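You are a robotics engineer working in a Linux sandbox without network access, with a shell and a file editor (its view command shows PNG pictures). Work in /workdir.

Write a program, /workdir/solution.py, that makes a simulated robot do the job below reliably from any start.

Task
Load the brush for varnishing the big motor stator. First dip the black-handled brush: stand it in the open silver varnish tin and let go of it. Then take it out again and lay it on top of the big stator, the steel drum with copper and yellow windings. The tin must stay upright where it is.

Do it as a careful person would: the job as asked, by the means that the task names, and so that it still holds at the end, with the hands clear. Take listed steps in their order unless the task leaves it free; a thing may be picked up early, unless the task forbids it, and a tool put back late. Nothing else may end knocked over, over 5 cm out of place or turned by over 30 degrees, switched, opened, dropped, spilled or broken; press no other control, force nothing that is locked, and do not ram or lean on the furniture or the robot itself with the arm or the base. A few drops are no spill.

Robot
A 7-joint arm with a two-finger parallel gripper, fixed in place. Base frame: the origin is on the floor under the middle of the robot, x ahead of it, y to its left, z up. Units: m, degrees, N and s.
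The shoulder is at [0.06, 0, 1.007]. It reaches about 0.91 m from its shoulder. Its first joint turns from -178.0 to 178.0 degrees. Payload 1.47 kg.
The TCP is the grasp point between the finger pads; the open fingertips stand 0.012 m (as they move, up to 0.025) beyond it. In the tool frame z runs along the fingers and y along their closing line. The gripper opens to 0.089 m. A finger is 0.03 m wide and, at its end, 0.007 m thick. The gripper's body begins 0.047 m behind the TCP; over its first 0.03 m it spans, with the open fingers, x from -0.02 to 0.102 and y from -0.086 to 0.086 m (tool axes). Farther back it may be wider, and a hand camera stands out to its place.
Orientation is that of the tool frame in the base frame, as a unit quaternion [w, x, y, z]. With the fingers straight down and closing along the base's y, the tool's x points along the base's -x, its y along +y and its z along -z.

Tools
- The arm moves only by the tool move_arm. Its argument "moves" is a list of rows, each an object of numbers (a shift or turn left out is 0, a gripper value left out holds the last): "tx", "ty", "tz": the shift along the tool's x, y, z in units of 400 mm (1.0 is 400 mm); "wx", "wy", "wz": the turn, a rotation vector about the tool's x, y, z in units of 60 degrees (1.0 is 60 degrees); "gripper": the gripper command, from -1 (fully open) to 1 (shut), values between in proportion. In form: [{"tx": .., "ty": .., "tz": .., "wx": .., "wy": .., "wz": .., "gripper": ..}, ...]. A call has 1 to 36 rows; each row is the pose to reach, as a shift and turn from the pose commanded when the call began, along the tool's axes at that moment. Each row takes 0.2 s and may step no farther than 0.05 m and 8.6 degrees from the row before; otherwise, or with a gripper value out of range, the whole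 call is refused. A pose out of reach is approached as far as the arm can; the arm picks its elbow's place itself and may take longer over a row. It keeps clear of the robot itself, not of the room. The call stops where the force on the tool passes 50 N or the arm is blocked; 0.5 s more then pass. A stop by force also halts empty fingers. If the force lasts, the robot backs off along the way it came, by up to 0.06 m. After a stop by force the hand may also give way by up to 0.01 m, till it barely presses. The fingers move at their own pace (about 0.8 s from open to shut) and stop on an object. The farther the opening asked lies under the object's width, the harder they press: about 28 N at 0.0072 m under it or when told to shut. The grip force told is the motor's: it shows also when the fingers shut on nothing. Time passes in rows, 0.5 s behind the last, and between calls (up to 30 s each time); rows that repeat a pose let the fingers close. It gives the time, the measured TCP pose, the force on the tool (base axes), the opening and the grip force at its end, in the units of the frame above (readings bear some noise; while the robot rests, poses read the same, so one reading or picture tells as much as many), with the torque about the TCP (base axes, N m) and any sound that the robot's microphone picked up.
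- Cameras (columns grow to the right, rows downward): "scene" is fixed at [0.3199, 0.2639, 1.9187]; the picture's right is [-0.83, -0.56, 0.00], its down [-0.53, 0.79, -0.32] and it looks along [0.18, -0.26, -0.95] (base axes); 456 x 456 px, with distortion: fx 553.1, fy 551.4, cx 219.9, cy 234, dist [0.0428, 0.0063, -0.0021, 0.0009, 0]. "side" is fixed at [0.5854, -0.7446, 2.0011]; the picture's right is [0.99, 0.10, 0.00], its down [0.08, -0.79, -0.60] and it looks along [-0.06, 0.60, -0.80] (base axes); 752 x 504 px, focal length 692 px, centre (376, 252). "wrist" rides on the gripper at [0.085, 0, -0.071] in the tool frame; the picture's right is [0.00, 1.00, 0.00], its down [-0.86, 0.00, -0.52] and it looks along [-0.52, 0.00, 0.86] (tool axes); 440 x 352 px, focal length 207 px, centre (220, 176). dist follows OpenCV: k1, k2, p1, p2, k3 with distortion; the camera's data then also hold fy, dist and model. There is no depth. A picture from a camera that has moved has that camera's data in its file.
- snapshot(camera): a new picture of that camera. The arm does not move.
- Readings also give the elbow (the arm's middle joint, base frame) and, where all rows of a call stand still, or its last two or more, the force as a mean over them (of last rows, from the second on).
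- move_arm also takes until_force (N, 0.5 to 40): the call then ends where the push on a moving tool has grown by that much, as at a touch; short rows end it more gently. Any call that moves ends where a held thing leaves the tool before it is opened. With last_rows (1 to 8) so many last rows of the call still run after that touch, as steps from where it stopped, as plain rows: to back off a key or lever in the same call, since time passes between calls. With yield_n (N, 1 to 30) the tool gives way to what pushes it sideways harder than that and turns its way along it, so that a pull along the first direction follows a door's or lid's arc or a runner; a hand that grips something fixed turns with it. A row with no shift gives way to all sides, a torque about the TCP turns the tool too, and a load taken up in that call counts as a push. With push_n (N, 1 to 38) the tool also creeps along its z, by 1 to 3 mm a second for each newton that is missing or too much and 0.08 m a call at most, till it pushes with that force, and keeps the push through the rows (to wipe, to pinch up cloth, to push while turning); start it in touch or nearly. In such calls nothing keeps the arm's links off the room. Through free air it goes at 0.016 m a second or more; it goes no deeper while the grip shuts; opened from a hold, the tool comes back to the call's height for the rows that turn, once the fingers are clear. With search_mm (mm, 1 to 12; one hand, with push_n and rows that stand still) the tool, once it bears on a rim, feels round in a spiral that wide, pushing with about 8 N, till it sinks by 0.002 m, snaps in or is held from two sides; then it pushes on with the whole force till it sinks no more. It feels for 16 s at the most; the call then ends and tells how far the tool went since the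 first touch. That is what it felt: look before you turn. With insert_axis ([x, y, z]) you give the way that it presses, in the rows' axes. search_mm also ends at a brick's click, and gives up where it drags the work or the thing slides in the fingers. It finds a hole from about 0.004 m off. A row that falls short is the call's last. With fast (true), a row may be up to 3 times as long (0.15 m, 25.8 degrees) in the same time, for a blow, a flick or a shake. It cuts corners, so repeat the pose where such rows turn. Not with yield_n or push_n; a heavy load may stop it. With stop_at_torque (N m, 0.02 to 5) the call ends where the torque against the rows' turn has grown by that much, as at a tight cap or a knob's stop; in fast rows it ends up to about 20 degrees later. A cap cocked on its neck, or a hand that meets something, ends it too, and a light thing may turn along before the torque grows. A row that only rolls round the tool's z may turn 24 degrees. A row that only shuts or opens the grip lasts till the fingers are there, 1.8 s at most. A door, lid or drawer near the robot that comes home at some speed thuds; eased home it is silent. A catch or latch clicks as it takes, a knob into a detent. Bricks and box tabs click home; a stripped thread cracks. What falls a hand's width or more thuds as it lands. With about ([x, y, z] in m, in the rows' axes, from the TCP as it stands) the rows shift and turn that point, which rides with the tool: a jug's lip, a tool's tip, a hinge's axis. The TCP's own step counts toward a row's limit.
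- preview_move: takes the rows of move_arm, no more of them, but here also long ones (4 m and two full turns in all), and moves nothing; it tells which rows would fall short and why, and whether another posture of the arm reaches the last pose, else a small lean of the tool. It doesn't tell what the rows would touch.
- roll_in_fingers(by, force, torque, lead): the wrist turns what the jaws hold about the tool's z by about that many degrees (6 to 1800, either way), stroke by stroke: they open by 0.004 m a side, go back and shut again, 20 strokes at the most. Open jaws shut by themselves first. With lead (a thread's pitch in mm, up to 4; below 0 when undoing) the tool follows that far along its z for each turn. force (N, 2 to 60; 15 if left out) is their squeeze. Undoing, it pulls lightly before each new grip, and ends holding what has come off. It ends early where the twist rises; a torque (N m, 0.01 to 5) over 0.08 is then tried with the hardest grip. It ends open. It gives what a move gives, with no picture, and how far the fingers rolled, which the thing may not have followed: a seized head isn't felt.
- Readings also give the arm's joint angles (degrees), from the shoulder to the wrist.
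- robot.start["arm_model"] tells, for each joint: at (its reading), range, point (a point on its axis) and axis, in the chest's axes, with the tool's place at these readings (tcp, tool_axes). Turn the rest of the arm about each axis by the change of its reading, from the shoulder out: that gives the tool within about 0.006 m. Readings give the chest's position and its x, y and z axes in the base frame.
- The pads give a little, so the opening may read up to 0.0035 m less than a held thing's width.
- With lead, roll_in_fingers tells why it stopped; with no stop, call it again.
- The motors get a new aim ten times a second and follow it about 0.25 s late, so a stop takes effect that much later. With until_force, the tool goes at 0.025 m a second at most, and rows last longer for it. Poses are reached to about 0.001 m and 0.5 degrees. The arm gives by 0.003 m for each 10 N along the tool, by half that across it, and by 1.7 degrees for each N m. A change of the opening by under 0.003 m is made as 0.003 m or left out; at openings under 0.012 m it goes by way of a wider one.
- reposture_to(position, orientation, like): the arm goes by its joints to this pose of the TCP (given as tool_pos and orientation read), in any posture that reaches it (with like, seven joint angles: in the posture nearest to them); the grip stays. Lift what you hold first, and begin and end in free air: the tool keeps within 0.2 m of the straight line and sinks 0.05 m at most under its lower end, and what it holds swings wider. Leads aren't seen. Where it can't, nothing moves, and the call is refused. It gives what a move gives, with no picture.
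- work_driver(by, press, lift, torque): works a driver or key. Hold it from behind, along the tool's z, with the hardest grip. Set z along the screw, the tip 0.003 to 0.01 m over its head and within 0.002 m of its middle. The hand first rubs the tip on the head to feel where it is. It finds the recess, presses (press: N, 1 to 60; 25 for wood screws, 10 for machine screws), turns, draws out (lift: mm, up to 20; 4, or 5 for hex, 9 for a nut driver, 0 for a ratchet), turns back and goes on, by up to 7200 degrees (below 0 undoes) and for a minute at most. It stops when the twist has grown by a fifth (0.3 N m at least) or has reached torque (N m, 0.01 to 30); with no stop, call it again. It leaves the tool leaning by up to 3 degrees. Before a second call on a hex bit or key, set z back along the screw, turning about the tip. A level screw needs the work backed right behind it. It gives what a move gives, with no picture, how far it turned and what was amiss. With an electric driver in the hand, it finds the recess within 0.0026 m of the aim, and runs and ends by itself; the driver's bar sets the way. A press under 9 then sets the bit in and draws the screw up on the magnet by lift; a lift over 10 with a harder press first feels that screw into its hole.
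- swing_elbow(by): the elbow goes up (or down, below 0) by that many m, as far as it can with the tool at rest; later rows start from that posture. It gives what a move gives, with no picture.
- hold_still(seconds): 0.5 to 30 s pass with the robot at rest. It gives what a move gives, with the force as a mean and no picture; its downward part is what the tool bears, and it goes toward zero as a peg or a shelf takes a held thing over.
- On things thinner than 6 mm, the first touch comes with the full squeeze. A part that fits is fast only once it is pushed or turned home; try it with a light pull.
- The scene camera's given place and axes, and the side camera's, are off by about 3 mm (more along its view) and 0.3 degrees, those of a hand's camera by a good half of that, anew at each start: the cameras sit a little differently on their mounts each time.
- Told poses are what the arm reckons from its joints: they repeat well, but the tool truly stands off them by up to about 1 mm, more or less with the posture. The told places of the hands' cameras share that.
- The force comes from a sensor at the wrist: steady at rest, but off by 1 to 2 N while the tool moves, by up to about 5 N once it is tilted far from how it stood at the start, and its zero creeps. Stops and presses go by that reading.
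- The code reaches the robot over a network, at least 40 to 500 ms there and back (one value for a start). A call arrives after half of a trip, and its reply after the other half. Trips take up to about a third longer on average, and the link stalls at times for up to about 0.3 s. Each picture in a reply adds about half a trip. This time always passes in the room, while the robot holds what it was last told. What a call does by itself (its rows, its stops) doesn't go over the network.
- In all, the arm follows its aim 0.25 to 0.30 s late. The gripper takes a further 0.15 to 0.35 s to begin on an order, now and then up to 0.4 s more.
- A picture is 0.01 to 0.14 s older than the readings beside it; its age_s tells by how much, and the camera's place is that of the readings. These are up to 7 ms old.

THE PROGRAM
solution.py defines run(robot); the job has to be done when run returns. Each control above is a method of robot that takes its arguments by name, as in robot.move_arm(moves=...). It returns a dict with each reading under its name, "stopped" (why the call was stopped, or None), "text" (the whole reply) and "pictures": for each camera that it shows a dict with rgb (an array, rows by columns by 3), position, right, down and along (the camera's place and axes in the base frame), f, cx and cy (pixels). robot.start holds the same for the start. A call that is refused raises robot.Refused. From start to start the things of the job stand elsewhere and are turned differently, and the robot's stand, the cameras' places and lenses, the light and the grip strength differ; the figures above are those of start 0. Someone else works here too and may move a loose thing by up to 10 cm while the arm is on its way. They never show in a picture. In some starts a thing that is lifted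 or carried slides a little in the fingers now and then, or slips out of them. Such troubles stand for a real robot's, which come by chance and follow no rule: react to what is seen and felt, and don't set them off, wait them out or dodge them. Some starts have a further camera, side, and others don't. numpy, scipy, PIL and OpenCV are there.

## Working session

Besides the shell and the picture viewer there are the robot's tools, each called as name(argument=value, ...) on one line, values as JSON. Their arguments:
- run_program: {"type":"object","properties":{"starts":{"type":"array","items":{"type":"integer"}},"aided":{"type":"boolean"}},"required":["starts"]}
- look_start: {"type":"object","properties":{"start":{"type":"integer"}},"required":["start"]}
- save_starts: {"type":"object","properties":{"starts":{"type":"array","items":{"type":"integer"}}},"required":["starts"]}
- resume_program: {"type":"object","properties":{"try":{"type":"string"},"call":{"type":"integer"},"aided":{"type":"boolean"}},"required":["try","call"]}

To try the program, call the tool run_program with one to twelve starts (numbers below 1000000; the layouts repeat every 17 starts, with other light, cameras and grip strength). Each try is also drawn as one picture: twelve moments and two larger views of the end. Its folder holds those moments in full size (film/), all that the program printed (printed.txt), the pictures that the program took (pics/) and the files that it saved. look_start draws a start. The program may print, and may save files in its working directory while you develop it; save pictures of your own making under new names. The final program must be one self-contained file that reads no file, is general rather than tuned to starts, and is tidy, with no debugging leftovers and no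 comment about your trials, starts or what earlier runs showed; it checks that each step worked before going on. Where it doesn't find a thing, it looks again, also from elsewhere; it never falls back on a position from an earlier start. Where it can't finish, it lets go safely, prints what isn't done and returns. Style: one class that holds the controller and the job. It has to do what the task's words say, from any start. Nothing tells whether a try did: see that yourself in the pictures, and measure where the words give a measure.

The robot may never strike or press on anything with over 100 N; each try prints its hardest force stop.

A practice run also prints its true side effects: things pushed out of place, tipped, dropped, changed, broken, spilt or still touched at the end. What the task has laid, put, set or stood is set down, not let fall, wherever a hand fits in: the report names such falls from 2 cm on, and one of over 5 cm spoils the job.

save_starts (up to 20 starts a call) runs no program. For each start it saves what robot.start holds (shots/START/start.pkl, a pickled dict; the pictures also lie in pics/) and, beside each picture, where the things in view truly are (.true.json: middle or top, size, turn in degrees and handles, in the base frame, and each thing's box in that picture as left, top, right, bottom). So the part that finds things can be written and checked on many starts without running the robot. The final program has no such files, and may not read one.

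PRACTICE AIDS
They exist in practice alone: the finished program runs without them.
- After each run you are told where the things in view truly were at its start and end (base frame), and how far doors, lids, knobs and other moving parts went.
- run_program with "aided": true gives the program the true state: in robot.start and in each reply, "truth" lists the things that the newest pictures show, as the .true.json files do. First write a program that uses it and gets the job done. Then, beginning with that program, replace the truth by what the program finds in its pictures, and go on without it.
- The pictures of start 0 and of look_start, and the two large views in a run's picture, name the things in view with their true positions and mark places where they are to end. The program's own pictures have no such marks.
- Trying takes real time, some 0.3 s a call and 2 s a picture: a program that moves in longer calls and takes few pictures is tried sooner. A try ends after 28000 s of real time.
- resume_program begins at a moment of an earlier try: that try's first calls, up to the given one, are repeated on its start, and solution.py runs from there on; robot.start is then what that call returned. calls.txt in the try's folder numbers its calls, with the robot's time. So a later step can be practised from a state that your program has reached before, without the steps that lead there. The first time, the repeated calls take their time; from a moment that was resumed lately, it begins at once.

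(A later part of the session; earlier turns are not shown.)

```bash
cd /workdir/dev; cat core.py
```

```text
"""Stand the varnish brush in the open tin, let go, then lay it on top of the big stator.

The brush is pinched at the end of its handle with the fingertips. With that grip it lies level
under a hand that points down, and stands in the tin under a hand that is tipped forward.
Things are found by laying their known shapes over the pictures; heights are settled by touch.
"""
import cv2
import numpy as np
from scipy.spatial.transform import Rotation

X, Y, UP = np.eye(3)

# The workplace (m). Heights of things count from the bench top.
BENCH = 0.85
TIN_HEIGHT, TIN_FLOOR, TIN_RIM, TIN_BODY = 0.130, 0.004, 0.0355, 0.0435
STATOR_HEIGHT, STATOR_DRUM = 0.184, 0.095

# The brush: stations along it, from the middle of its stiff part toward the bristles, and its half widths.
END, GRIP, SEAM, TIP = -0.0755, -0.058, 0.046, 0.1165
HALF_THICK = 0.006
PROFILE = np.array([(END, 0.001), (-0.0715, 0.005), (-0.0675, 0.0075), (-0.06, 0.0094), (-0.048, 0.0099),
                    (-0.03, 0.0088), (-0.01, 0.007), (0.01, 0.0058), (0.021, 0.0056), (0.0275, 0.0078),
                    (0.035, 0.011), (SEAM, 0.0125), (TIP, 0.0135)])

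# The robot.
SHOULDER = np.array([0.06, 0.0, 1.007])
WRIST_BACK, WRIST_ASIDE, WRIST_REACH = 0.247, 0.076, 0.635
FULL_OPENING, OPENING, FINGERTIP = 0.089, 0.042, 0.025
CRUISE = BENCH + STATOR_HEIGHT + 0.08
TIN_TWIST, STATOR_TWIST, TIN_LEAN = np.radians([-100, -130, 20])


class Trouble(Exception):
    """A step did not work out; the job looks again and goes on from what it finds."""


# ---------------------------------------------------------------- geometry

def norm(v):
    return np.linalg.norm(v, axis=-1)


def unit(v):
    return v / norm(v)[..., None]


def wrap(angle):
    return (angle + np.pi) % (2 * np.pi) - np.pi


def heading(angle):
    return np.stack([np.cos(angle), np.sin(angle), np.zeros_like(angle)], -1)


def azimuth(v):
    return np.arctan2(v[1], v[0])


def bearing(point):
    return azimuth(point - SHOULDER)


def apart(a, b):
    return norm((a - b)[..., :2])


def at_height(point, z):
    return np.array([point[0], point[1], z])


def turn(vector):
    return Rotation.from_rotvec(vector).as_matrix()


def turn_of(matrix):
    return Rotation.from_matrix(matrix).as_rotvec()


def attitude(angle, tilt=0.0):
    """Tool axes with the camera side toward the azimuth angle and the fingers tipped that way from straight down."""
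    x = np.cos(tilt) * heading(angle) + np.sin(tilt) * UP
    z = np.sin(tilt) * heading(angle) - np.cos(tilt) * UP
    return np.c_[x, np.cross(z, x), z]


def swing_and_twist(axes):
    """Splits tool axes into a tipping (rotation vector) and the azimuth of the upright hand before it."""
    about = np.cross(-UP, axes[:, 2])
    swing = about / max(norm(about), 1e-9) * np.arctan2(norm(about), -axes[2, 2])
    return swing, azimuth(turn(-swing) @ axes[:, 0])


def stretch(point, axes):
    """The least distance from the shoulder to the wrist for this tool pose."""
    arm = point - WRIST_BACK * axes[:, 2] - SHOULDER
    along = arm @ axes[:, 2]
    return np.hypot(along, norm(arm - along * axes[:, 2]) - WRIST_ASIDE)


def within_reach(point, axes):
    """The axes, tipped outward as far as it takes for the arm to reach the point."""
    about = np.cross(heading(bearing(point)), UP)
    for angle in np.radians(np.arange(60)):
        tipped = turn(about * angle) @ axes
        if stretch(point, tipped) <= WRIST_REACH:
            break
    return tipped


def finger_shapes(opening):
    """Corner points of the pads and the knuckles of both fingers, in the tool frame."""
    tip = 0.0253 - 0.0133 * (opening / FULL_OPENING) ** 3
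    pad = ((0, 0.0005), (0.007, 0.0005), (0, -0.04), (0.014, -0.03))
    knuckle = ((0.001, -0.035), (0.018, -0.034), (0.044, -0.058), (0.046, -0.068), (0.001, -0.06))
    return [np.array([(x, side * (opening / 2 + y), tip + z) for x in (-half, half) for y, z in outline])
            for side in (-1, 1) for half, outline in ((0.0155, pad), (0.017, knuckle))]


def hand_points(opening):
    """Points on the outside of the fingers, the body, the camera and the wrist, in the tool frame."""
    body = [(x, y, z) for x in (-0.035, 0, 0.035) for y in (-0.06, 0, 0.06) for z in (-0.05, -0.1, -0.15)]
    fittings = [(x, y, z) for x, zs in ((0.105, (-0.047, -0.095)), (-0.065, (-0.08, -0.13)))
                for y in (-0.022, 0.022) for z in zs]
    wrist = [0.05 * heading(a) + z * UP for a in np.arange(8) * np.pi / 4 for z in (-0.18, -0.22, -0.26)]
    return np.concatenate(finger_shapes(opening) + [body, fittings, wrist])


def gap_to_can(points, top, radius):
    """The least distance from the points to an upright cylinder with the given middle of its top."""
    out, over = apart(points, top) - radius, points[:, 2] - top[2]
    return np.where((out > 0) & (over > 0), np.hypot(out, over), np.maximum(out, over)).min()


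# ---------------------------------------------------------------- pictures

def pixels(view, points):
    rays = (points - view["position"]).astype(np.float32)
    x, y, z = np.moveaxis(rays @ np.array([view["right"], view["down"], view["along"]], np.float32).T, -1, 0)
    x, y = x / np.maximum(z, 1e-3), y / np.maximum(z, 1e-3)
    if view.get("dist") is not None:
        k1, k2, p1, p2, k3 = map(float, view["dist"][:5])
        r = np.minimum(x * x + y * y, 1.0)
        gain = 1 + r * (k1 + r * (k2 + r * k3))
        x, y = x * gain + 2 * p1 * x * y + p2 * (r + 2 * x * x), y * gain + p1 * (r + 2 * y * y) + 2 * p2 * x * y
    return np.stack([view["cx"] - 0.5 + view["f"] * x, view["cy"] - 0.5 + view.get("fy", view["f"]) * y], -1)


def prepare(picture, hidden=()):
    """Adds three channels: log brightness, yellowness and redness. They are NaN behind the hidden shapes."""
    rgb = cv2.GaussianBlur(picture["rgb"].astype(np.float32), (0, 0), 0.6)
    r, g, b = cv2.split(rgb)
    level = rgb.mean(2) + 12
    channels = cv2.merge([np.log(level), (np.minimum(r, g) - b) / level, (r - g) / level])
    mask = np.zeros(level.shape, np.uint8)
    for shape in hidden:
        cv2.fillConvexPoly(mask, cv2.convexHull(pixels(picture, shape).round().astype(np.int32)), 1)
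    channels[mask > 0] = np.nan
    return dict(picture, channels=channels)


def sample(view, points):
    """The channels where the points appear; NaN where they are out of sight."""
    where = pixels(view, points).astype(np.float32).reshape(-1, points.shape[-2], 2)
    parts = [cv2.remap(view["channels"], where[i:i + 30000], None, cv2.INTER_LINEAR, borderValue=(np.nan,) * 3)
             for i in range(0, len(where), 30000)]
    return np.concatenate(parts).reshape(points.shape)


def pixel_size(view, point):
    return norm(view["position"] - point) / view["f"]


def ramp(x, low, high):
    return np.clip((np.nan_to_num(x, nan=low) - low) / (high - low), 0, 1)


def grid(centre, radius, step):
    ticks = np.arange(-radius, radius + step / 2, step)
    x, y = np.meshgrid(ticks, ticks)
    return centre + np.stack([x, y, 0 * x], -1)


def lattice(*ticks):
    return np.stack(np.meshgrid(*ticks), -1).reshape(-1, len(ticks))


def climb(score, start, steps, rounds, span=2):
    """Searches ever finer lattices round start; gives the best parameters and their score."""
    best, steps = np.array(start, float), np.array(steps, float)
    moves = lattice(*[np.arange(-span, span + 1)] * len(best))
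    for _ in range(rounds):
        tried = best + moves * steps
        values = score(tried)
        best, steps = tried[values.argmax()], steps * 0.6
    return best, values.max()


def rings(view, centres, radii):
    """The channels on level circles, indexed by channel, centre, radius and angle."""
    offsets = np.array(radii)[:, None, None] * heading(np.arange(32) * np.pi / 16)
    return np.moveaxis(sample(view, centres[:, None, None] + offsets), -1, 0)


def stator_score(view, centres):
    """A bright yellow ring between a dark bore and a dark drum."""
    light, yellow, _ = rings(view, centres, [0.025, 0.058, 0.064, 0.070, 0.084])
    winding = ramp(yellow[:, 1:4], 0.35, 0.8) * ramp(light[:, 1:4] - light[:, 4:], 0.3, 1.2)
    bore = ramp(light[:, 1:4].max(1) - light[:, 0], 0.3, 1.2)
    return (winding.max(1) + winding.mean(1)).mean(1) * (1 + bore.mean(1)) / 4


def tin_score(view, centres):
    """A thin, varnish-stained rim round a dark mouth."""
    light, yellow, _ = rings(view, centres, [0.012, 0.026, TIN_RIM, 0.043])
    mouth = ramp(light[:, 2] - np.maximum(light[:, 0], light[:, 1]), 0.2, 1.2)
    rim = ramp(yellow[:, 2] - np.maximum(yellow[:, 3], 0.1), 0.0, 0.6)
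    return (mouth * (0.25 + 0.75 * rim)).mean(1)


def find_round(score, view, centre, radius, step):
    """The best place for a round top at the height of centre, and its score."""
    centres = grid(centre, radius, step).reshape(1, -1, 3).swapaxes(0, 1)
    centres = centres[np.isfinite(sample(view, centres)[..., 0])]
    if not len(centres):
        return centre, 0.0
    start = centres[score(view, centres).argmax()]
    shift, value = climb(lambda p: score(view, start + p @ [X, Y]), [0, 0], [step / 2] * 2, 5)
    return start + shift @ [X, Y], value


def brush_cues(view, middle, axis, across, gap, step, upto=TIP):
    """Channel pairs (within, without) across the edges of the brush, for n poses given as n by 3 arrays.

    They are the flanks of the handle, its round end, its seam with the ferrule and the flanks of the head.
    """
    middle, axis, across = (a[:, None] for a in np.broadcast_arrays(middle, axis, across))
    sight = unit(view["position"] - middle)
    side, normal = unit(np.cross(axis, sight)), np.cross(axis, across)
    wide, thick = (across * side).sum(-1), (normal * side).sum(-1)
    slant = gap / np.maximum(norm(np.cross(axis, sight)), 0.3)[..., None]

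    def pair(within, without):
        return sample(view, within), sample(view, without)

    def flanks(stations):
        half = np.hypot(np.interp(stations, *PROFILE.T) * wide, 0.9 * HALF_THICK * thick)[..., None]
        spine = middle + stations[:, None] * axis
        return pair(*(np.stack([spine + off * side, spine - off * side], 1)
                      for off in (np.maximum(half - gap, 0.3 * half), half + gap)))

    cap = np.array([[-0.7], [0.0], [0.7]])
    outward = np.sin(cap) * side - np.cos(cap) * axis
    rim = middle + (END + 0.0075) * axis + 0.007 * outward
    step_out = gap * np.sin(cap) * side - slant * np.cos(cap) * axis
    face = middle + 0.9 * HALF_THICK * normal * np.sign((normal * sight).sum(-1, keepdims=True))
    seam = face + SEAM * axis + np.array([[-0.006], [0.0], [0.006]]) * across
    return (flanks(np.arange(END + 0.005, min(upto, SEAM - 0.002), step)), pair(rim - step_out, rim + step_out),
            pair(seam - slant * axis, seam + slant * axis), flanks(np.arange(SEAM + 0.005, TIP - 0.005, 2 * step)))


def darker(within, without):
    return np.tanh((without[..., 0] - within[..., 0]) / 0.6).clip(-0.3, 1)


def differs(within, without):
    return np.tanh(np.abs(without - within) @ np.array([1, 1.5, 1.5], np.float32) / 0.8)


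def grey(channels):
    return 1 - ramp(np.abs(channels[..., 1:] - 0.02).sum(-1), 0.2, 0.5)


def brass_begins(handle, ferrule):
    return np.tanh((ferrule[..., 1] - handle[..., 1]) / 0.3).clip(0, 1) * grey(handle)


def pale_head(within, without):
    return ramp(within[..., 1], 0.08, 0.25) * differs(within, without)


def lying_score(view, places, height, gap, step, contrast):
    """From 0 to 1, how well the picture shows the brush lying flat at places (x, y, azimuth of the bristles)."""
    middle, angle = np.c_[places[:, :2], np.full(len(places), height)], places[:, 2]
    handle, end, seam, head = brush_cues(view, middle, heading(angle), heading(angle + np.pi / 2), gap, step)
    sides = np.nan_to_num(contrast(*handle) * grey(handle[0]))
    outline = 0.4 * (sides.min(1) + sides.mean(1)).mean(1) + 0.2 * np.nan_to_num(differs(*end)).mean(1)
    return outline * (0.1 + 0.45 * np.nan_to_num(brass_begins(*seam)).mean(1)
                      + 0.45 * np.nan_to_num(pale_head(*head)).mean((1, 2)))


def find_lying(view, centre, radius, contrast=darker):
    """Likely places of the brush lying at the height of centre, the best first: (score, middle, axis)."""
    height, spots = centre[2], grid(centre, radius, 0.003)
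    channels = sample(view, spots)
    light = np.nan_to_num(channels[..., 0])
    ridge = cv2.morphologyEx(light, cv2.MORPH_BLACKHAT, np.ones((9, 9), np.uint8))
    rank = ridge if contrast is darker else grey(channels)
    keep = (light > 0) & (rank > 0.25) & (np.indices(light.shape).sum(0) % 2 == 0)
    spots = spots[keep][np.argsort(-rank[keep])[:4000]]
    if not len(spots):
        return []

    def score(gap, step):
        return lambda places: lying_score(view, places, height, gap, step, contrast)

    tried = [np.c_[spots[:, :2], np.full(len(spots), angle)] for angle in np.radians(np.arange(0, 360, 6))]
    tried, values = np.concatenate(tried), np.concatenate([score(0.004, 0.014)(places) for places in tried])
    found = []
    for _ in range(5):
        place = tried[values.argmax()]
        values[(apart(tried, place) < 0.03) & (np.cos(tried[:, 2] - place[2]) > 0.9)] = -1
        fine = max(0.0012, 1.3 * pixel_size(view, at_height(place, height)))
        place, _ = climb(score(0.003, 0.006), place, [0.003, 0.003, 0.03], 3, span=3)
        place, _ = climb(score(fine, 0.003), place, [0.001, 0.001, 0.01], 4)
        found.append((score(max(0.003, fine), 0.004)(place[None])[0], at_height(place, height), heading(place[2])))
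    return sorted(found, key=lambda candidate: -candidate[0])


def standing_pose(tin, places):
    """Middle, axis and cross direction of a brush that stands on the tin's floor.

    A place is x and y of the axis at the mouth and at the floor, from the tin's middle, and the roll.
    """
    mouth = tin + places[:, :2] @ [X, Y]
    tip = tin + places[:, 2:4] @ [X, Y] - (TIN_HEIGHT - TIN_FLOOR - 0.003) * UP
    axis = unit(tip - mouth)
    level = heading(places[:, 4])
    return tip - TIP * axis, axis, unit(level - axis * (level * axis).sum(-1, keepdims=True))


def find_standing(views, tin):
    """The brush standing in the tin, from pictures taken from different sides: (score, middle, axis, across)."""
    def score(gap):
        def of(places):
            total = 0.0
            for view in views:
                handle, end = brush_cues(view, *standing_pose(tin, places), gap, 0.004, upto=-0.022)[:2]
                sides = np.nan_to_num(darker(*handle) * grey(handle[0]))
                total += 0.35 * (sides.min(1) + sides.mean(1)).mean(1) + 0.3 * np.nan_to_num(darker(*end)).mean(1)
            off_rim = np.abs(norm(places[:, :2]) - 0.025) / 0.01
            through_wall = np.maximum(norm(places[:, 2:4]) - 0.038, 0) / 0.004
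            return total / len(views) - 0.05 * (off_rim ** 2 + through_wall ** 2)
        return of

    lean, foot, aside = lattice(np.radians(np.arange(0, 360, 4)), [0.036, 0.024, 0.012, 0], [-0.8, -0.4, 0, 0.4, 0.8]).T
< truncated lines 347-467 >
...ring(self.point)
        radius0, radius1 = apart(self.point, SHOULDER), apart(point, SHOULDER)
        count = int(max(np.hypot(sweep * max(radius0, radius1), radius1 - radius0) / 0.03,
                        np.degrees(abs(twist1 - twist0 + sweep) + norm(swing1 - swing0)) / 6)) + 1
        poses = []
        for k in np.arange(count + 1) / count:
            angle = bearing(self.point) + k * sweep
            upright = turn(swing0 + k * (swing1 - swing0)) @ attitude(angle + twist0 + k * (twist1 - twist0))
            here = at_height(SHOULDER + (radius0 + k * (radius1 - radius0)) * heading(angle),
                             self.point[2] + k * (point[2] - self.point[2]))
            for _ in range(3):
                tipped = within_reach(here, upright)
                here[2] = max(here[2], self.skyline(here) + self.lowest(tipped))
            poses.append((here, within_reach(here, upright)))
        return poses + [(point, within_reach(point, axes))]

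    def skyline(self, point):
        """The height under which nothing of the hand or the brush may hang on the way."""
        if self.stator is None or self.tin is None:
            return BENCH + STATOR_HEIGHT + 0.08
        return BENCH + STATOR_HEIGHT + 0.03

    def travel(self, point, axes):
        """A move through free air, in short stretches with the elbow and the grip checked between them."""
        for _ in range(4):
            rows, start, grip = [], (self.point, self.axes), self.grip
            for pose in self.route(point, axes):
                rows += self.rows_to(*pose, step=0.04, start=start)
                start = pose
            for first in range(0, len(rows), 9):
                if self.point[2] > BENCH + STATOR_HEIGHT:
                    self.keep_elbow_up()
                stretch_rows = rows[first:first + 9]
                self.send(self.rows_to(*stretch_rows[0], step=0.045) + stretch_rows[1:])
                if self.grip is not None and self.check_grip() and abs(self.grip[2] - grip[2]) > 0.15:
                    break
            else:
                return self.move(*start)
        raise Trouble("the brush keeps turning in the fingers")

    # ---- looking

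    def look(self, camera="wrist"):
        picture = self.robot.snapshot(camera=camera)["pictures"][camera]
        if camera != "wrist":
            return prepare(picture)
        body = np.array([(x, y, -0.0465) for x in (0.0255, -0.03) for y in (-0.07, 0.07)])
        shapes = finger_shapes(self.reading["gripper_width"]) + [body]
        return prepare(picture, [self.point + shape @ self.axes.T for shape in shapes])

    def look_down_on(self, point, twist=STATOR_TWIST):
        axes = attitude(bearing(point) + twist)
        above = at_height(point, max(point[2] + 0.15, CRUISE))
        radius = np.clip(apart(above, SHOULDER), 0.28, 0.56)
        self.travel(at_height(SHOULDER + radius * heading(bearing(above)), above[2]), axes)
        return self.look()

    def views(self, near=None):
        """Ever more pictures of the bench: the fixed cameras first, then all cameras with the arm in other places."""
        yield from map(self.look, self.fixed_cameras)
        middle = 0.0 if self.stator is None else bearing(self.stator)
        posts = [SHOULDER + 0.45 * heading(middle + angle) + 0.05 * UP for angle in np.radians([-35, 0, 35, 70, -70])]
        for post in ([] if near is None else [near]) + posts:
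            yield self.look_down_on(post)
            yield from map(self.look, self.fixed_cameras)

    def search_round(self, name, score, height, least, near=None):
        for view in self.views(near):
            top, value = find_round(score, view, np.array([0.25, 0.0, BENCH + height]), 0.7, 0.005)
            if value > least:
                return top
        raise Trouble(f"the {name} is nowhere to be seen")

    def survey(self):
        if self.stator is None:
            self.stator = self.search_round("stator", stator_score, STATOR_HEIGHT, 0.4)
        if self.tin is None:
            self.tin = self.search_round("tin", tin_score, TIN_HEIGHT, 0.28)

    def spot_tin(self, view):
        """Corrects the tin's place from a close picture; tells whether that showed it."""
        top, value = find_round(tin_score, view, self.tin, 0.13, 0.003)
        if value > 0.25:
            self.tin = top
        return value > 0.25

    def spot_stator(self, view):
        top, value = find_round(stator_score, view, self.stator, 0.13, 0.006)
        if value > 0.4:
            self.stator = top
        return value > 0.4

    def brush_at(self, station):
        middle, axis = held_pose(self.grip)
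        return self.point + self.axes @ (middle + station * axis)

    def check_grip(self):
        """Looks at the brush between the fingers; tells whether it has moved in them."""
        edgewise = self.reading["gripper_width"] < 0.015
        grip, gain = find_held(self.look(), self.point, self.axes, self.grip, edgewise)
        if gain > 4:
            self.grip = grip
        return gain > 4

    def look_into_tin(self):
        """The pose of the brush if it stands in the tin, from two sides, else None."""
        views = []
        for aside in np.radians([-25, 20]):
            angle = bearing(self.tin) + TIN_TWIST + aside
            self.travel(self.tin - 0.07 * heading(angle) + 0.13 * UP, attitude(angle, np.radians(35)))
            views.append(self.look())
            self.spot_tin(views[-1])
        value, *pose = find_standing(views, self.tin)
        return pose if value > 0.4 else None

    def spot_lying(self, view, near=None, radius=0.15):
        """The best place (score, middle, axis) for the brush on the bench, across the stator or across the tin."""
        middle = self.stator if near is None else near
        found = find_lying(view, at_height(middle, BENCH + HALF_THICK), 0.55 if near is None else radius)
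        found = [place for place in found if apart(place[1], self.stator) > STATOR_DRUM]
        for top, size, contrast in ((self.stator, STATOR_DRUM, differs), (self.tin, TIN_BODY + 0.02, darker)):
            if near is None or apart(near, top) < size + radius:
                found += find_lying(view, top + HALF_THICK * UP, size, contrast)
        return max(found, key=lambda place: place[0], default=(0.0, None, None))

    # ---- the steps

    def close_on(self, middle, axis):
        """Shuts the fingers on the brush at the given pose and checks that they hold its handle."""
        self.set_fingers(0.0)
        if not 0.008 < self.reading["gripper_width"] < 0.024:
            self.set_fingers(OPENING)
            raise Trouble("the fingers did not close on the handle")
        station, axis = self.axes.T @ (middle + GRIP * axis - self.point), self.axes.T @ axis
        self.grip = np.array([station[0], station[2], np.arctan2(axis[2], -axis[0])])
        self.put = None

    def let_go(self):
        self.grip = None
        self.set_fingers(OPENING)

    def pinch_pose(self, middle, axis):
        """The most upright tool pose that pinches the lying brush within reach and clear of stator and tin."""
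        station, hand, best = middle + GRIP * axis, hand_points(OPENING), None
        for pitch, roll in lattice(np.radians(np.arange(-30, 31, 3)), np.radians(np.arange(-24, 25, 3))):
            axes = turn(axis * roll) @ attitude(azimuth(-axis), pitch)
            point = station - axes @ [-0.012 * np.sign(np.round(pitch, 3)), 0, FINGERTIP - 0.005]
            outline = point + hand @ axes.T
            gap = min(gap_to_can(outline, self.stator, STATOR_DRUM), gap_to_can(outline, self.tin, TIN_BODY))
            cramped = max(0.012 - gap, 0) if middle[2] < BENCH + 0.05 else 0
            cost = abs(pitch) + 2 * abs(roll) + 100 * (cramped + max(stretch(point, axes) - WRIST_REACH, 0))
            if best is None or cost < best[0]:
                best = cost, point, axes
        return best[1:]

    def pick_up(self, middle, axis):
        """Picks up the lying brush, looking at it afresh at each step of the way down."""
        self.opening, rise = OPENING, 0.13
        for _ in range(7):
            point, axes = self.pinch_pose(middle, axis)
            hover = point + rise * UP
            if apart(hover, self.point) > 0.03 or norm(turn_of(self.axes.T @ axes)) > 0.6:
                self.travel(hover, axes)
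            else:
                self.move(hover, within_reach(hover, axes))
            value, seen, along = self.spot_lying(self.look(), middle)
            if value < 0.3:
                raise Trouble("the brush is not where it was seen")
            settled = norm(seen - middle) < 0.006 and along @ axis > np.cos(0.06)
            middle, axis = seen, along
            self.last_seen = middle
            if settled and rise < 0.1:
                break
            rise = 0.045 if norm(seen + GRIP * along - point) < 0.04 and along @ axes[:, 0] < -0.8 else 0.13
        else:
            raise Trouble("the brush does not stay in one place")
        point, axes = self.pinch_pose(middle, axis)
        self.move(point + 0.018 * UP, axes)
        if self.feel(point - 0.004 * UP, axes, 3):
            if self.point[2] > point[2] + 0.012:
                raise Trouble("the fingers met something beside the brush")
            self.move(self.point + 0.0015 * UP, axes)
        self.close_on(middle, axis)
        self.move(self.point + 0.03 * UP, within_reach(self.point + 0.03 * UP, axes), step=0.015)
        self.check_grip()

    def hold_pose(self, station, place, angle, slope):
        """The tool pose that has a station of the held brush at the place.

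        The handle points toward the azimuth angle and rises by slope.
        """
        middle, axis = held_pose(self.grip)
        axes = attitude(angle, slope - self.grip[2])
        return place - axes @ (middle + station * axis), axes

    def stand_in_tin(self):
        """Slides the brush aslant into the tin until its bristles touch the floor, and lets go."""
        for twist in (TIN_TWIST, TIN_TWIST - 0.6, TIN_TWIST + 0.6):
            self.travel(self.tin + 0.13 * UP, attitude(bearing(self.tin) + twist))
            if self.spot_tin(self.look()):
                break
        else:
            self.tin = self.search_round("tin", tin_score, TIN_HEIGHT, 0.28)
            raise Trouble("the tin was not where it had been seen")
        angle = bearing(self.tin) + TIN_TWIST

        def tip_at(depth):
            share = (depth + 0.02) / (TIN_HEIGHT - TIN_FLOOR + 0.02)
            place = self.tin - depth * UP - 0.026 * share * heading(angle)
            return self.hold_pose(TIP, place, angle, np.pi / 2 - TIN_LEAN)

        self.travel(*tip_at(-0.02))
        self.keep_elbow_up()
        self.move(*tip_at(-0.02))
        if self.feel(*tip_at(TIN_HEIGHT + 0.012), 2):
            self.move(self.point + 0.001 * UP)
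        if self.brush_at(TIP)[2] > BENCH + 0.04:
            self.move(*tip_at(-0.02))
            raise Trouble("the brush caught on the tin")
        self.let_go()
        self.put = "tin"
        self.move(self.point - 0.06 * self.axes[:, 2])

    def take_from_tin(self, middle, axis, across):
        """Grips the handle that sticks out of the tin, and draws the brush out without touching the rim."""
        station = middle + GRIP * axis
        y = across * np.sign(across @ np.cross(-axis, UP))
        axes = np.c_[-axis, y, np.cross(-axis, y)]
        swing, twist = swing_and_twist(axes)
        point = station - 0.016 * axes[:, 2]
        if abs(wrap(twist - bearing(self.tin) - TIN_TWIST)) > np.radians(40) or abs(y[2]) > 0.3:
            options = [np.c_[np.cross(y, axis), y, axis] for y in (across, -across)]
            axes = min(options, key=lambda a: abs(wrap(swing_and_twist(a)[1] - bearing(self.tin) + 0.6)))
            point = station - 0.012 * axis
        self.opening = OPENING
        self.travel(point - 0.06 * axes[:, 2], axes)
        self.move(point - 0.03 * axes[:, 2], axes)
        if self.feel(point, axes, 3) and norm(point - self.point) > 0.004:
            self.move(point - 0.06 * axes[:, 2], axes)
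            raise Trouble("the fingers met something on their way to the handle")
        self.move(point, axes)
        self.close_on(middle, axis)
        self.move(self.point + self.tin + 0.02 * UP - self.brush_at(TIP), step=0.015)
        self.check_grip()

    def lay_on_stator(self):
        """Lowers the brush level across the bore until something bears, and lets go."""
        angle = bearing(self.stator) + STATOR_TWIST

        def over(height):
            return self.hold_pose(0.008, self.stator + (HALF_THICK + height) * UP, angle, 0.0)

        self.travel(*over(0.05))
        self.spot_stator(self.look())
        self.move(*over(0.022))
        if self.check_grip():
            raise Trouble("the brush slid in the fingers")
        if not self.feel(*over(-0.01), 2):
            raise Trouble("the stator's top was not felt")
        self.move(self.point + 0.001 * UP)
        self.let_go()
        self.put = "stator"
        self.move(self.point + 0.04 * UP, within_reach(self.point + 0.04 * UP, self.axes))

    def lies_on_stator(self):
        for twist in (STATOR_TWIST, STATOR_TWIST + 1.2):
            view = self.look_down_on(self.stator, twist)
            if any(value > 0.3 and apart(middle, self.stator) < 0.045
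                   for value, middle, _ in find_lying(view, self.stator + HALF_THICK * UP, 0.06, differs)):
                return True
        return False

    def fetch_brush(self):
        """Finds the brush, wherever it is, and takes hold of it."""
        self.opening = OPENING
        if self.last_seen is not None and apart(self.last_seen, self.tin) < 0.15:
            pose = self.look_into_tin()
            if pose is not None:
                self.dipped = self.dipped or self.put == "tin"
                return self.take_from_tin(*pose)
        for view in self.views(self.last_seen):
            value, middle, axis = self.spot_lying(view)
            if value > 0.3:
                return self.pick_up(middle, axis)
        raise Trouble("the brush is nowhere to be seen")

    def step(self):
        """Does what is due next; tells whether the job is done."""
        self.survey()
        if self.put == "stator" and self.lies_on_stator():
            return True
        if self.grip is None:
            self.fetch_brush()
        if self.dipped and abs(self.grip[2]) < np.radians(35):
            self.lay_on_stator()
        else:
            self.stand_in_tin()
        return False

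    def run(self):
        for _ in range(12):
            try:
                if self.step():
                    print("Done: the brush was stood in the tin and now lies on the stator.")
                    return
            except (Trouble, self.robot.Refused) as trouble:
                print(f"Trying again: {trouble}")
        print("Not done")


def run(robot):
    BrushJob(robot).run()
```

```bash
cd /workdir/dev; cat tail.py; ls ../runs | head -50; ls
```

```text
# ======== development wrapper
import pickle as _pickle, traceback as _tb
np.set_printoptions(precision=4, suppress=True, linewidth=200)
KNOWN=['stopped', 'text', 't', 'tool_pos', 'orientation', 'ft_force', 'ft_torque', 'gripper_width', 'finger_force', 'joint angles', 'elbow', "joints allow a turn about the tool's z of", 'chest position', 'chest axes', 'truth', 'pictures','mean force','taken','arm_model']
class Spy:
    def __init__(s,robot):
        s.r=robot; s.start=robot.start; s.Refused=robot.Refused; s.log=[]; s.rec=[]; s.truth={}; s.job=None; s.n=0; s.hook=None; s.see(robot.start,'start',{})
    def see(s,o,name,kw):
        for t in o.get('truth') or []:
            if 'top' in t and t['name']=='varnish tin': t['centre']=t['top'][:2]+[0.915]
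            if t['name'] in('varnish brush','varnish tin','large motor stator','varnish brush bristles'): t['n']=s.n; s.truth[t['name']]=t
        stack=[f.name for f in _tb.extract_stack() if f.name in STEPS]
        if 'tool_pos' in o:
            s.o=o; w,x,y,z=o['orientation']; s.R=Rotation.from_quat([x,y,z,w]).as_matrix(); s.p=np.array(o['tool_pos'])
            b=s.truth.get('varnish brush'); line=f"{s.n} {'/'.join(stack)} {name[:5]} t {o['t']} p {s.p.round(3)} tilt {np.degrees(np.arccos(-s.R[2,2].clip(-1,1))):.0f} w {o['gripper_width']} ez {o['elbow'][2]:.2f} j7 {o['joint angles'][6]:.0f}"
            if b and b['n']==s.n: line+=f" | brush {np.array(b['centre'])} y{b.get('yaw')} t{b.get('tilt')} rel {(s.R.T@(b['centre']-s.p)*1000).round()}"
            if s.job is not None and s.job.grip is not None: line+=f" est {(held_pose(s.job.grip)[0]*1000).round()} {np.degrees(s.job.grip[2]):.1f}"
            extra={k:o[k] for k in o if k not in KNOWN and not k.startswith('stopped in')}
            s.log.append(line+(' STOP '+o['stopped'][:130] if o['stopped'] else '')+(' '+str(extra) if extra else ''))
        s.rec.append(dict(n=s.n,name=name,stack=stack,p=s.p,R=s.R,w=s.o['gripper_width'],t=s.o['t'],truth=dict(s.truth),o={k:v for k,v in o.items() if k not in('truth','pictures','text')},
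            grip=None if s.job is None else s.job.grip,tin=None if s.job is None else s.job.tin,stator=None if s.job is None else s.job.stator,
            pics={c:dict(p,rgb=cv2.imencode('.png',p['rgb'])[1]) for c,p in (o.get('pictures') or {}).items()}))
    def __getattr__(s,name):
        def call(**kw):
            if s.hook:
                o=s.hook(s,name,kw)
                if o is not None: return o
            return s.do(name,**kw)
        return call
    def do(s,name,**kw):
        o=getattr(s.r,name)(**kw); s.n+=1; s.see(o,name,kw); return o
STEPS=('survey','fetch_brush','pick_up','stand_in_tin','take_from_tin','lay_on_stator','lies_on_stator','look_into_tin','travel','feel','check_grip','views','give_up','drag_clear','shift_clear')
def run(robot):
    spy=Spy(robot); g=globals()
    def traced(name,fmt):
        f=g[name]
        def w(*a,**k):
            r=f(*a,**k); spy.log.append(f'      {name}: {fmt(r,a)}'); return r
        g[name]=w
    traced('find_round',lambda r,a:f'{a[0].__name__} {r[0]} {r[1]:.2f}')
    traced('find_lying',lambda r,a:' ; '.join(f'{x[0]:.2f} {x[1].round(3)} {np.degrees(azimuth(x[2])):.0f}' for x in r[:2]))
    traced('find_standing',lambda r,a:'%.2f %s %s %s'%tuple(r[:4]))
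    traced('find_held',lambda r,a:f'{(r[0][:2]*1000).round(1)} {np.degrees(r[0][2]):.1f} gain {r[1]:.1f}')
    def say(*a): spy.log.append('PRINT '+' '.join(map(str,a)))
    g['print']=say
    try:
        job=spy.job=BrushJob(spy)
        if 'setup' in g: g['setup'](spy,job)
        job.run()
    finally:
        open('log.txt','w').write('\n'.join(spy.log)+'\n'); _pickle.dump(spy.rec,open('rec.pkl','wb'))
002_start9
003_start1
004_start1
005_start1
006_start0
006_start2
006_start3
006_start4
006_start5
006_start6
007_start0
008_start0
008_start10
008_start11
008_start12
008_start13
008_start14
008_start15
008_start16
008_start17
008_start7
008_start8
008_start9
aided1.py
aided2.py
base.py
c1.png
c2.png
core.py
crops.py
kin.py
logsum.py
miss.txt
o1.txt
o2.txt
reach.py
see.py
sheet.py
sheet_scene_0.png
sheet_scene_9.png
sheet_side_0.png
sheet_side_12.png
sheet_side_6.png
sheet_wrist_0.png
sheet_wrist_9.png
summ.py
t_mask.py
t_scene.py
t_terms.py
tail.py
terms.pkl
vis.py
```

```bash
cd /workdir/dev; sed -n 340,472p core.py
```

```text
            off_rim = np.abs(norm(places[:, :2]) - 0.025) / 0.01
            through_wall = np.maximum(norm(places[:, 2:4]) - 0.038, 0) / 0.004
            return total / len(views) - 0.05 * (off_rim ** 2 + through_wall ** 2)
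        return of

    lean, foot, aside = lattice(np.radians(np.arange(0, 360, 4)), [0.036, 0.024, 0.012, 0], [-0.8, -0.4, 0, 0.4, 0.8]).T
    tried = np.c_[0.025 * heading(lean)[:, :2], -foot[:, None] * heading(lean + aside)[:, :2], lean + np.pi / 2]
    place = tried[score(0.003)(tried).argmax()]
    place, _ = climb(score(0.002), place, [0.001, 0.001, 0.004, 0.004, 0.6], 2)
    place, _ = climb(score(0.0012), place, [0.0005, 0.0005, 0.002, 0.002, 0.2], 3)
    return (score(0.003)(place[None])[0], *(part[0] for part in standing_pose(tin, place[None])))


def held_pose(grips):
    """Middle and axis of the brush in the tool frame.

    A grip is x and z of the handle's grip station and the pitch by which the brush turns from -x toward z.
    """
    grips = np.asarray(grips)
    axis = np.sin(grips[..., 2:]) * UP - np.cos(grips[..., 2:]) * X
    return grips[..., :1] * X + grips[..., 1:2] * UP - GRIP * axis, axis


def find_held(view, point, axes, known, edgewise):
    """The grip that the hand camera shows, and by how much it fits better than the known one."""
    def score(gap):
        def of(grips):
            middle, axis = held_pose(grips)
            across = np.cross(axis, Y) if edgewise else Y
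            handle, end, seam, head = brush_cues(view, point + middle @ axes.T, axis @ axes.T, across @ axes.T, gap, 0.004)
            evidence = (np.nansum(differs(*handle) * grey(handle[0]) - 0.3, (1, 2))
                        + 3 * np.nansum(differs(*end) * grey(end[0]) - 0.3, 1)
                        + 3 * np.nansum(brass_begins(*seam) - 0.2, 1) + np.nansum(pale_head(*head) - 0.3, (1, 2)))
            return evidence - norm((grips - known) / [0.004, 0.002, 0.3])
        return of

    tried = known + lattice(np.arange(-8, 9) * 0.002, np.arange(-3, 4) * 0.002, np.radians(np.arange(-100, 101, 2)))
    grip, value = climb(score(0.0012), tried[score(0.002)(tried).argmax()], [0.001, 0.001, 0.015], 3)
    return grip, value - score(0.0012)(known[None])[0]


# ---------------------------------------------------------------- the controller and the job

class BrushJob:
    def __init__(self, robot):
        self.robot = robot
        self.read(robot.start)
        self.opening = self.reading["gripper_width"]
        self.fixed_cameras = [name for name in robot.start["pictures"] if name != "wrist"]
        self.tin = self.stator = None   # the middles of their tops
        self.grip = None                # how the brush sits in the fingers, while it is held
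        self.put = None                 # where the brush has just been set down on purpose
        self.last_seen = None
        self.dipped = False

    # ---- moving

    def read(self, reply):
        w, x, y, z = reply["orientation"]
        self.reading, self.point = reply, np.array(reply["tool_pos"])
        self.axes = Rotation.from_quat([x, y, z, w]).as_matrix()

    def send(self, poses, **options):
        """One call of the arm through the poses. Tells whether it ended at a touch that was asked for."""
        rows = []
        for point, axes in poses:
            shift, spin = self.axes.T @ (point - self.point) / 0.4, np.degrees(turn_of(self.axes.T @ axes)) / 60
            rows.append(dict(zip(("tx", "ty", "tz", "wx", "wy", "wz"), map(float, (*shift, *spin))),
                             gripper=float(np.clip(1 - 2 * self.opening / FULL_OPENING, -1, 1))))
        self.read(self.robot.move_arm(moves=rows, **options))
        if self.grip is not None:
            self.last_seen = self.brush_at(0.02)
            if self.reading["gripper_width"] < 0.006:
                self.grip = None
                raise Trouble("the brush slipped out of the fingers")
        stopped = self.reading["stopped"]
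        if stopped and not ("until_force" in options and "as was asked" in stopped):
            raise Trouble(stopped)
        return bool(stopped)

    def rows_to(self, point, axes, step=0.035, start=None):
        origin, first = start or (self.point, self.axes)
        spin = turn_of(first.T @ axes)
        count = int(max(norm(point - origin) / step, np.degrees(norm(spin)) / 7)) + 1
        return [(origin + (point - origin) * k, first @ turn(spin * k)) for k in np.arange(1, count + 1) / count]

    def move(self, point, axes=None, step=0.035):
        """A short, straight move that has to arrive."""
        axes = self.axes if axes is None else axes
        for _ in range(3):
            self.send(self.rows_to(point, axes, step)[:20])
            if norm(point - self.point) < 0.002 and norm(turn_of(self.axes.T @ axes)) < 0.02:
                return
        if norm(point - self.point) > 0.005 or norm(turn_of(self.axes.T @ axes)) > 0.06:
            raise Trouble("the arm fell short of its aim")

    def feel(self, point, axes, force):
        """Goes slowly toward the point and tells whether something was touched on the way."""
        return self.send(self.rows_to(point, axes, 0.01)[:36], until_force=force)

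    def set_fingers(self, opening):
        self.opening = opening
        self.send([(self.point, self.axes)])

    def keep_elbow_up(self):
        roll = np.radians(self.reading["joint angles"][6])
        wrist = self.point + self.axes @ [-WRIST_ASIDE * np.cos(roll), WRIST_ASIDE * np.sin(roll), -WRIST_BACK]
        line = unit(wrist - SHOULDER)
        sideways = unit(np.cross(line, np.array(self.reading["elbow"]) - SHOULDER))
        if sideways @ unit(np.cross(line, UP)) < np.cos(np.radians(22)):
            self.read(self.robot.swing_elbow(by=0.3))

    def lowest(self, axes):
        """How far the hand, or the brush in it, hangs under the tool point."""
        points = hand_points(self.reading["gripper_width"])
        if self.grip is not None:
            middle, axis = held_pose(self.grip)
            points = np.vstack([points, middle + TIP * axis])
        return -(points @ axes[2]).min()

    def route(self, point, axes):
        """Poses from here to the given one, over the tops of things and without winding up the wrist."""
        swing0, twist0 = swing_and_twist(self.axes)
        swing1, twist1 = swing_and_twist(axes)
        roll = np.radians(self.reading["joint angles"][6])
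        twist0, twist1 = wrap(twist0 - bearing(self.point) + roll) - roll, wrap(twist1 - bearing(point))
        sweep = bearing(point) - bearing(self.point)
        radius0, radius1 = apart(self.point, SHOULDER), apart(point, SHOULDER)
        count = int(max(np.hypot(sweep * max(radius0, radius1), radius1 - radius0) / 0.03,
                        np.degrees(abs(twist1 - twist0 + sweep) + norm(swing1 - swing0)) / 6)) + 1
        poses = []
        for k in np.arange(count + 1) / count:
            angle = bearing(self.point) + k * sweep
```

run_program(starts=[0,1], aided=true)

```text
start 0: the program ran to its end; ended at 250 s after 189 calls; force stops 0; side effects: none; picture: runs/011_start0/film.png
truly, at the start (base frame, m): varnish brush middle [0.61, -0.207, 0.856], turned -7.0 degrees; large motor stator middle [0.564, 0.079, 0.944], turned -38.0 degrees; varnish tin middle [0.277, 0.187, 0.915], turned -113.0 degrees
truly, at the end (base frame, m): varnish brush middle [0.559, 0.069, 1.04], turned 59.0 degrees; large motor stator middle [0.564, 0.079, 0.944], turned -38.0 degrees; varnish brush bristles middle [0.608, 0.15, 1.04], turned to 0.2 degrees (shut -40.0, open 40.0); cardboard sheet middle [0.585, 0.102, 0.852], turned -52.0 degrees; blue wire offcut middle [0.712, -0.023, 0.855], turned -169.0 degrees; blue wire offcut middle [0.695, -0.049, 0.853], turned 175.0 degrees; blue wire offcut middle [0.703, -0.075, 0.851], turned 137.0 degrees; varnish tin middle [0.277, 0.187, 0.915], turned -113.0 degrees; small red pliers handle middle [0.811, -0.029, 0.855], turned to 0.0 degrees (shut 0.0, open 32.0); small red pliers middle [0.825, -0.019, 0.855], turned 101.0 degrees; steel pin punch middle [0.781, 0.273, 0.855], turned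 38.0 degrees
truly, parts that move: varnish brush bristles turns from -40 (shut) to 40 (open) degrees: 0.2 at the start, -1.6 to 0.8 on the way, 0.2 at the end; combination pliers handle turns from 0 (shut) to 32 (open) degrees: -0 at the start, -0 to -0 on the way, -0 at the end; small red pliers handle turns from 0 (shut) to 32 (open) degrees: 0 at the start, 0 to 0 on the way, 0 at the end; small steel pliers handle turns from 0 (shut) to 32 (open) degrees: -0 at the start, -0 to -0 on the way, -0 at the end; diagonal pliers handle turns from 0 (shut) to 32 (open) degrees: 0 at the start, 0 to 0 on the way, 0 at the end; lighter button slides from 0 (shut) to 4 (open) mm: -0 at the start, -0 to -0 on the way, -0 at the end

start 1: the program ran to its end; ended at 105 s after 77 calls; force stops 0; side effects: varnish brush was dropped, not set down; varnish brush was let fall 6 cm into its place; picture: runs/011_start1/film.png
truly, at the start (base frame, m): varnish brush middle [0.668, -0.245, 0.856], turned 23.0 degrees; large motor stator middle [0.599, 0.044, 0.944], turned -38.0 degrees; varnish tin middle [0.314, 0.148, 0.915], turned -120.0 degrees; wire lacing hook middle [0.305, 0.315, 0.855], turned -149.0 degrees; small screwdriver middle [0.242, 0.327, 0.86], turned -133.0 degrees; wooden tamping stick middle [0.235, 0.365, 0.861], turned -127.0 degrees; fibre slot drift middle [0.355, 0.369, 0.853], turned 2.0 degrees; gas lighter middle [0.206, 0.392, 0.855], turned -133.0 degrees
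truly, at the end (base frame, m): varnish brush middle [0.59, 0.057, 1.04], turned 55.0 degrees; large motor stator middle [0.599, 0.044, 0.944], turned -38.0 degrees; varnish brush bristles middle [0.643, 0.134, 1.041], turned to -0.1 degrees (shut -40.0, open 40.0); cardboard sheet middle [0.621, 0.066, 0.852], turned -52.0 degrees; blue wire offcut middle [0.747, -0.059, 0.855], turned -169.0 degrees; blue wire offcut middle [0.731, -0.084, 0.853], turned 174.0 degrees; blue wire offcut middle [0.739, -0.111, 0.851], turned 137.0 degrees; varnish tin middle [0.314, 0.148, 0.915], turned -120.0 degrees; small red pliers handle middle [0.847, -0.064, 0.855], turned to 0.0 degrees (shut 0.0, open 32.0); small red pliers middle [0.86, -0.055, 0.855], turned 101.0 degrees; steel pin punch middle [0.816, 0.237, 0.855], turned 38.0 degrees
truly, parts that move: small red pliers handle turns from 0 (shut) to 32 (open) degrees: 0 at the start, 0 to 0 on the way, 0 at the end; varnish brush bristles turns from -40 (shut) to 40 (open) degrees: 0.2 at the start, -1.5 to 0.3 on the way, -0.1 at the end; combination pliers handle turns from 0 (shut) to 32 (open) degrees: -0 at the start, -0 to -0 on the way, -0 at the end; small steel pliers handle turns from 0 (shut) to 32 (open) degrees: -0 at the start, -0 to -0 on the way, -0 at the end; diagonal pliers handle turns from 0 (shut) to 32 (open) degrees: 0 at the start, 0 to 0 on the way, 0 at the end; lighter button slides from 0 (shut) to 4 (open) mm: -0 at the start, -0 to -0 on the way, -0 at the end
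```

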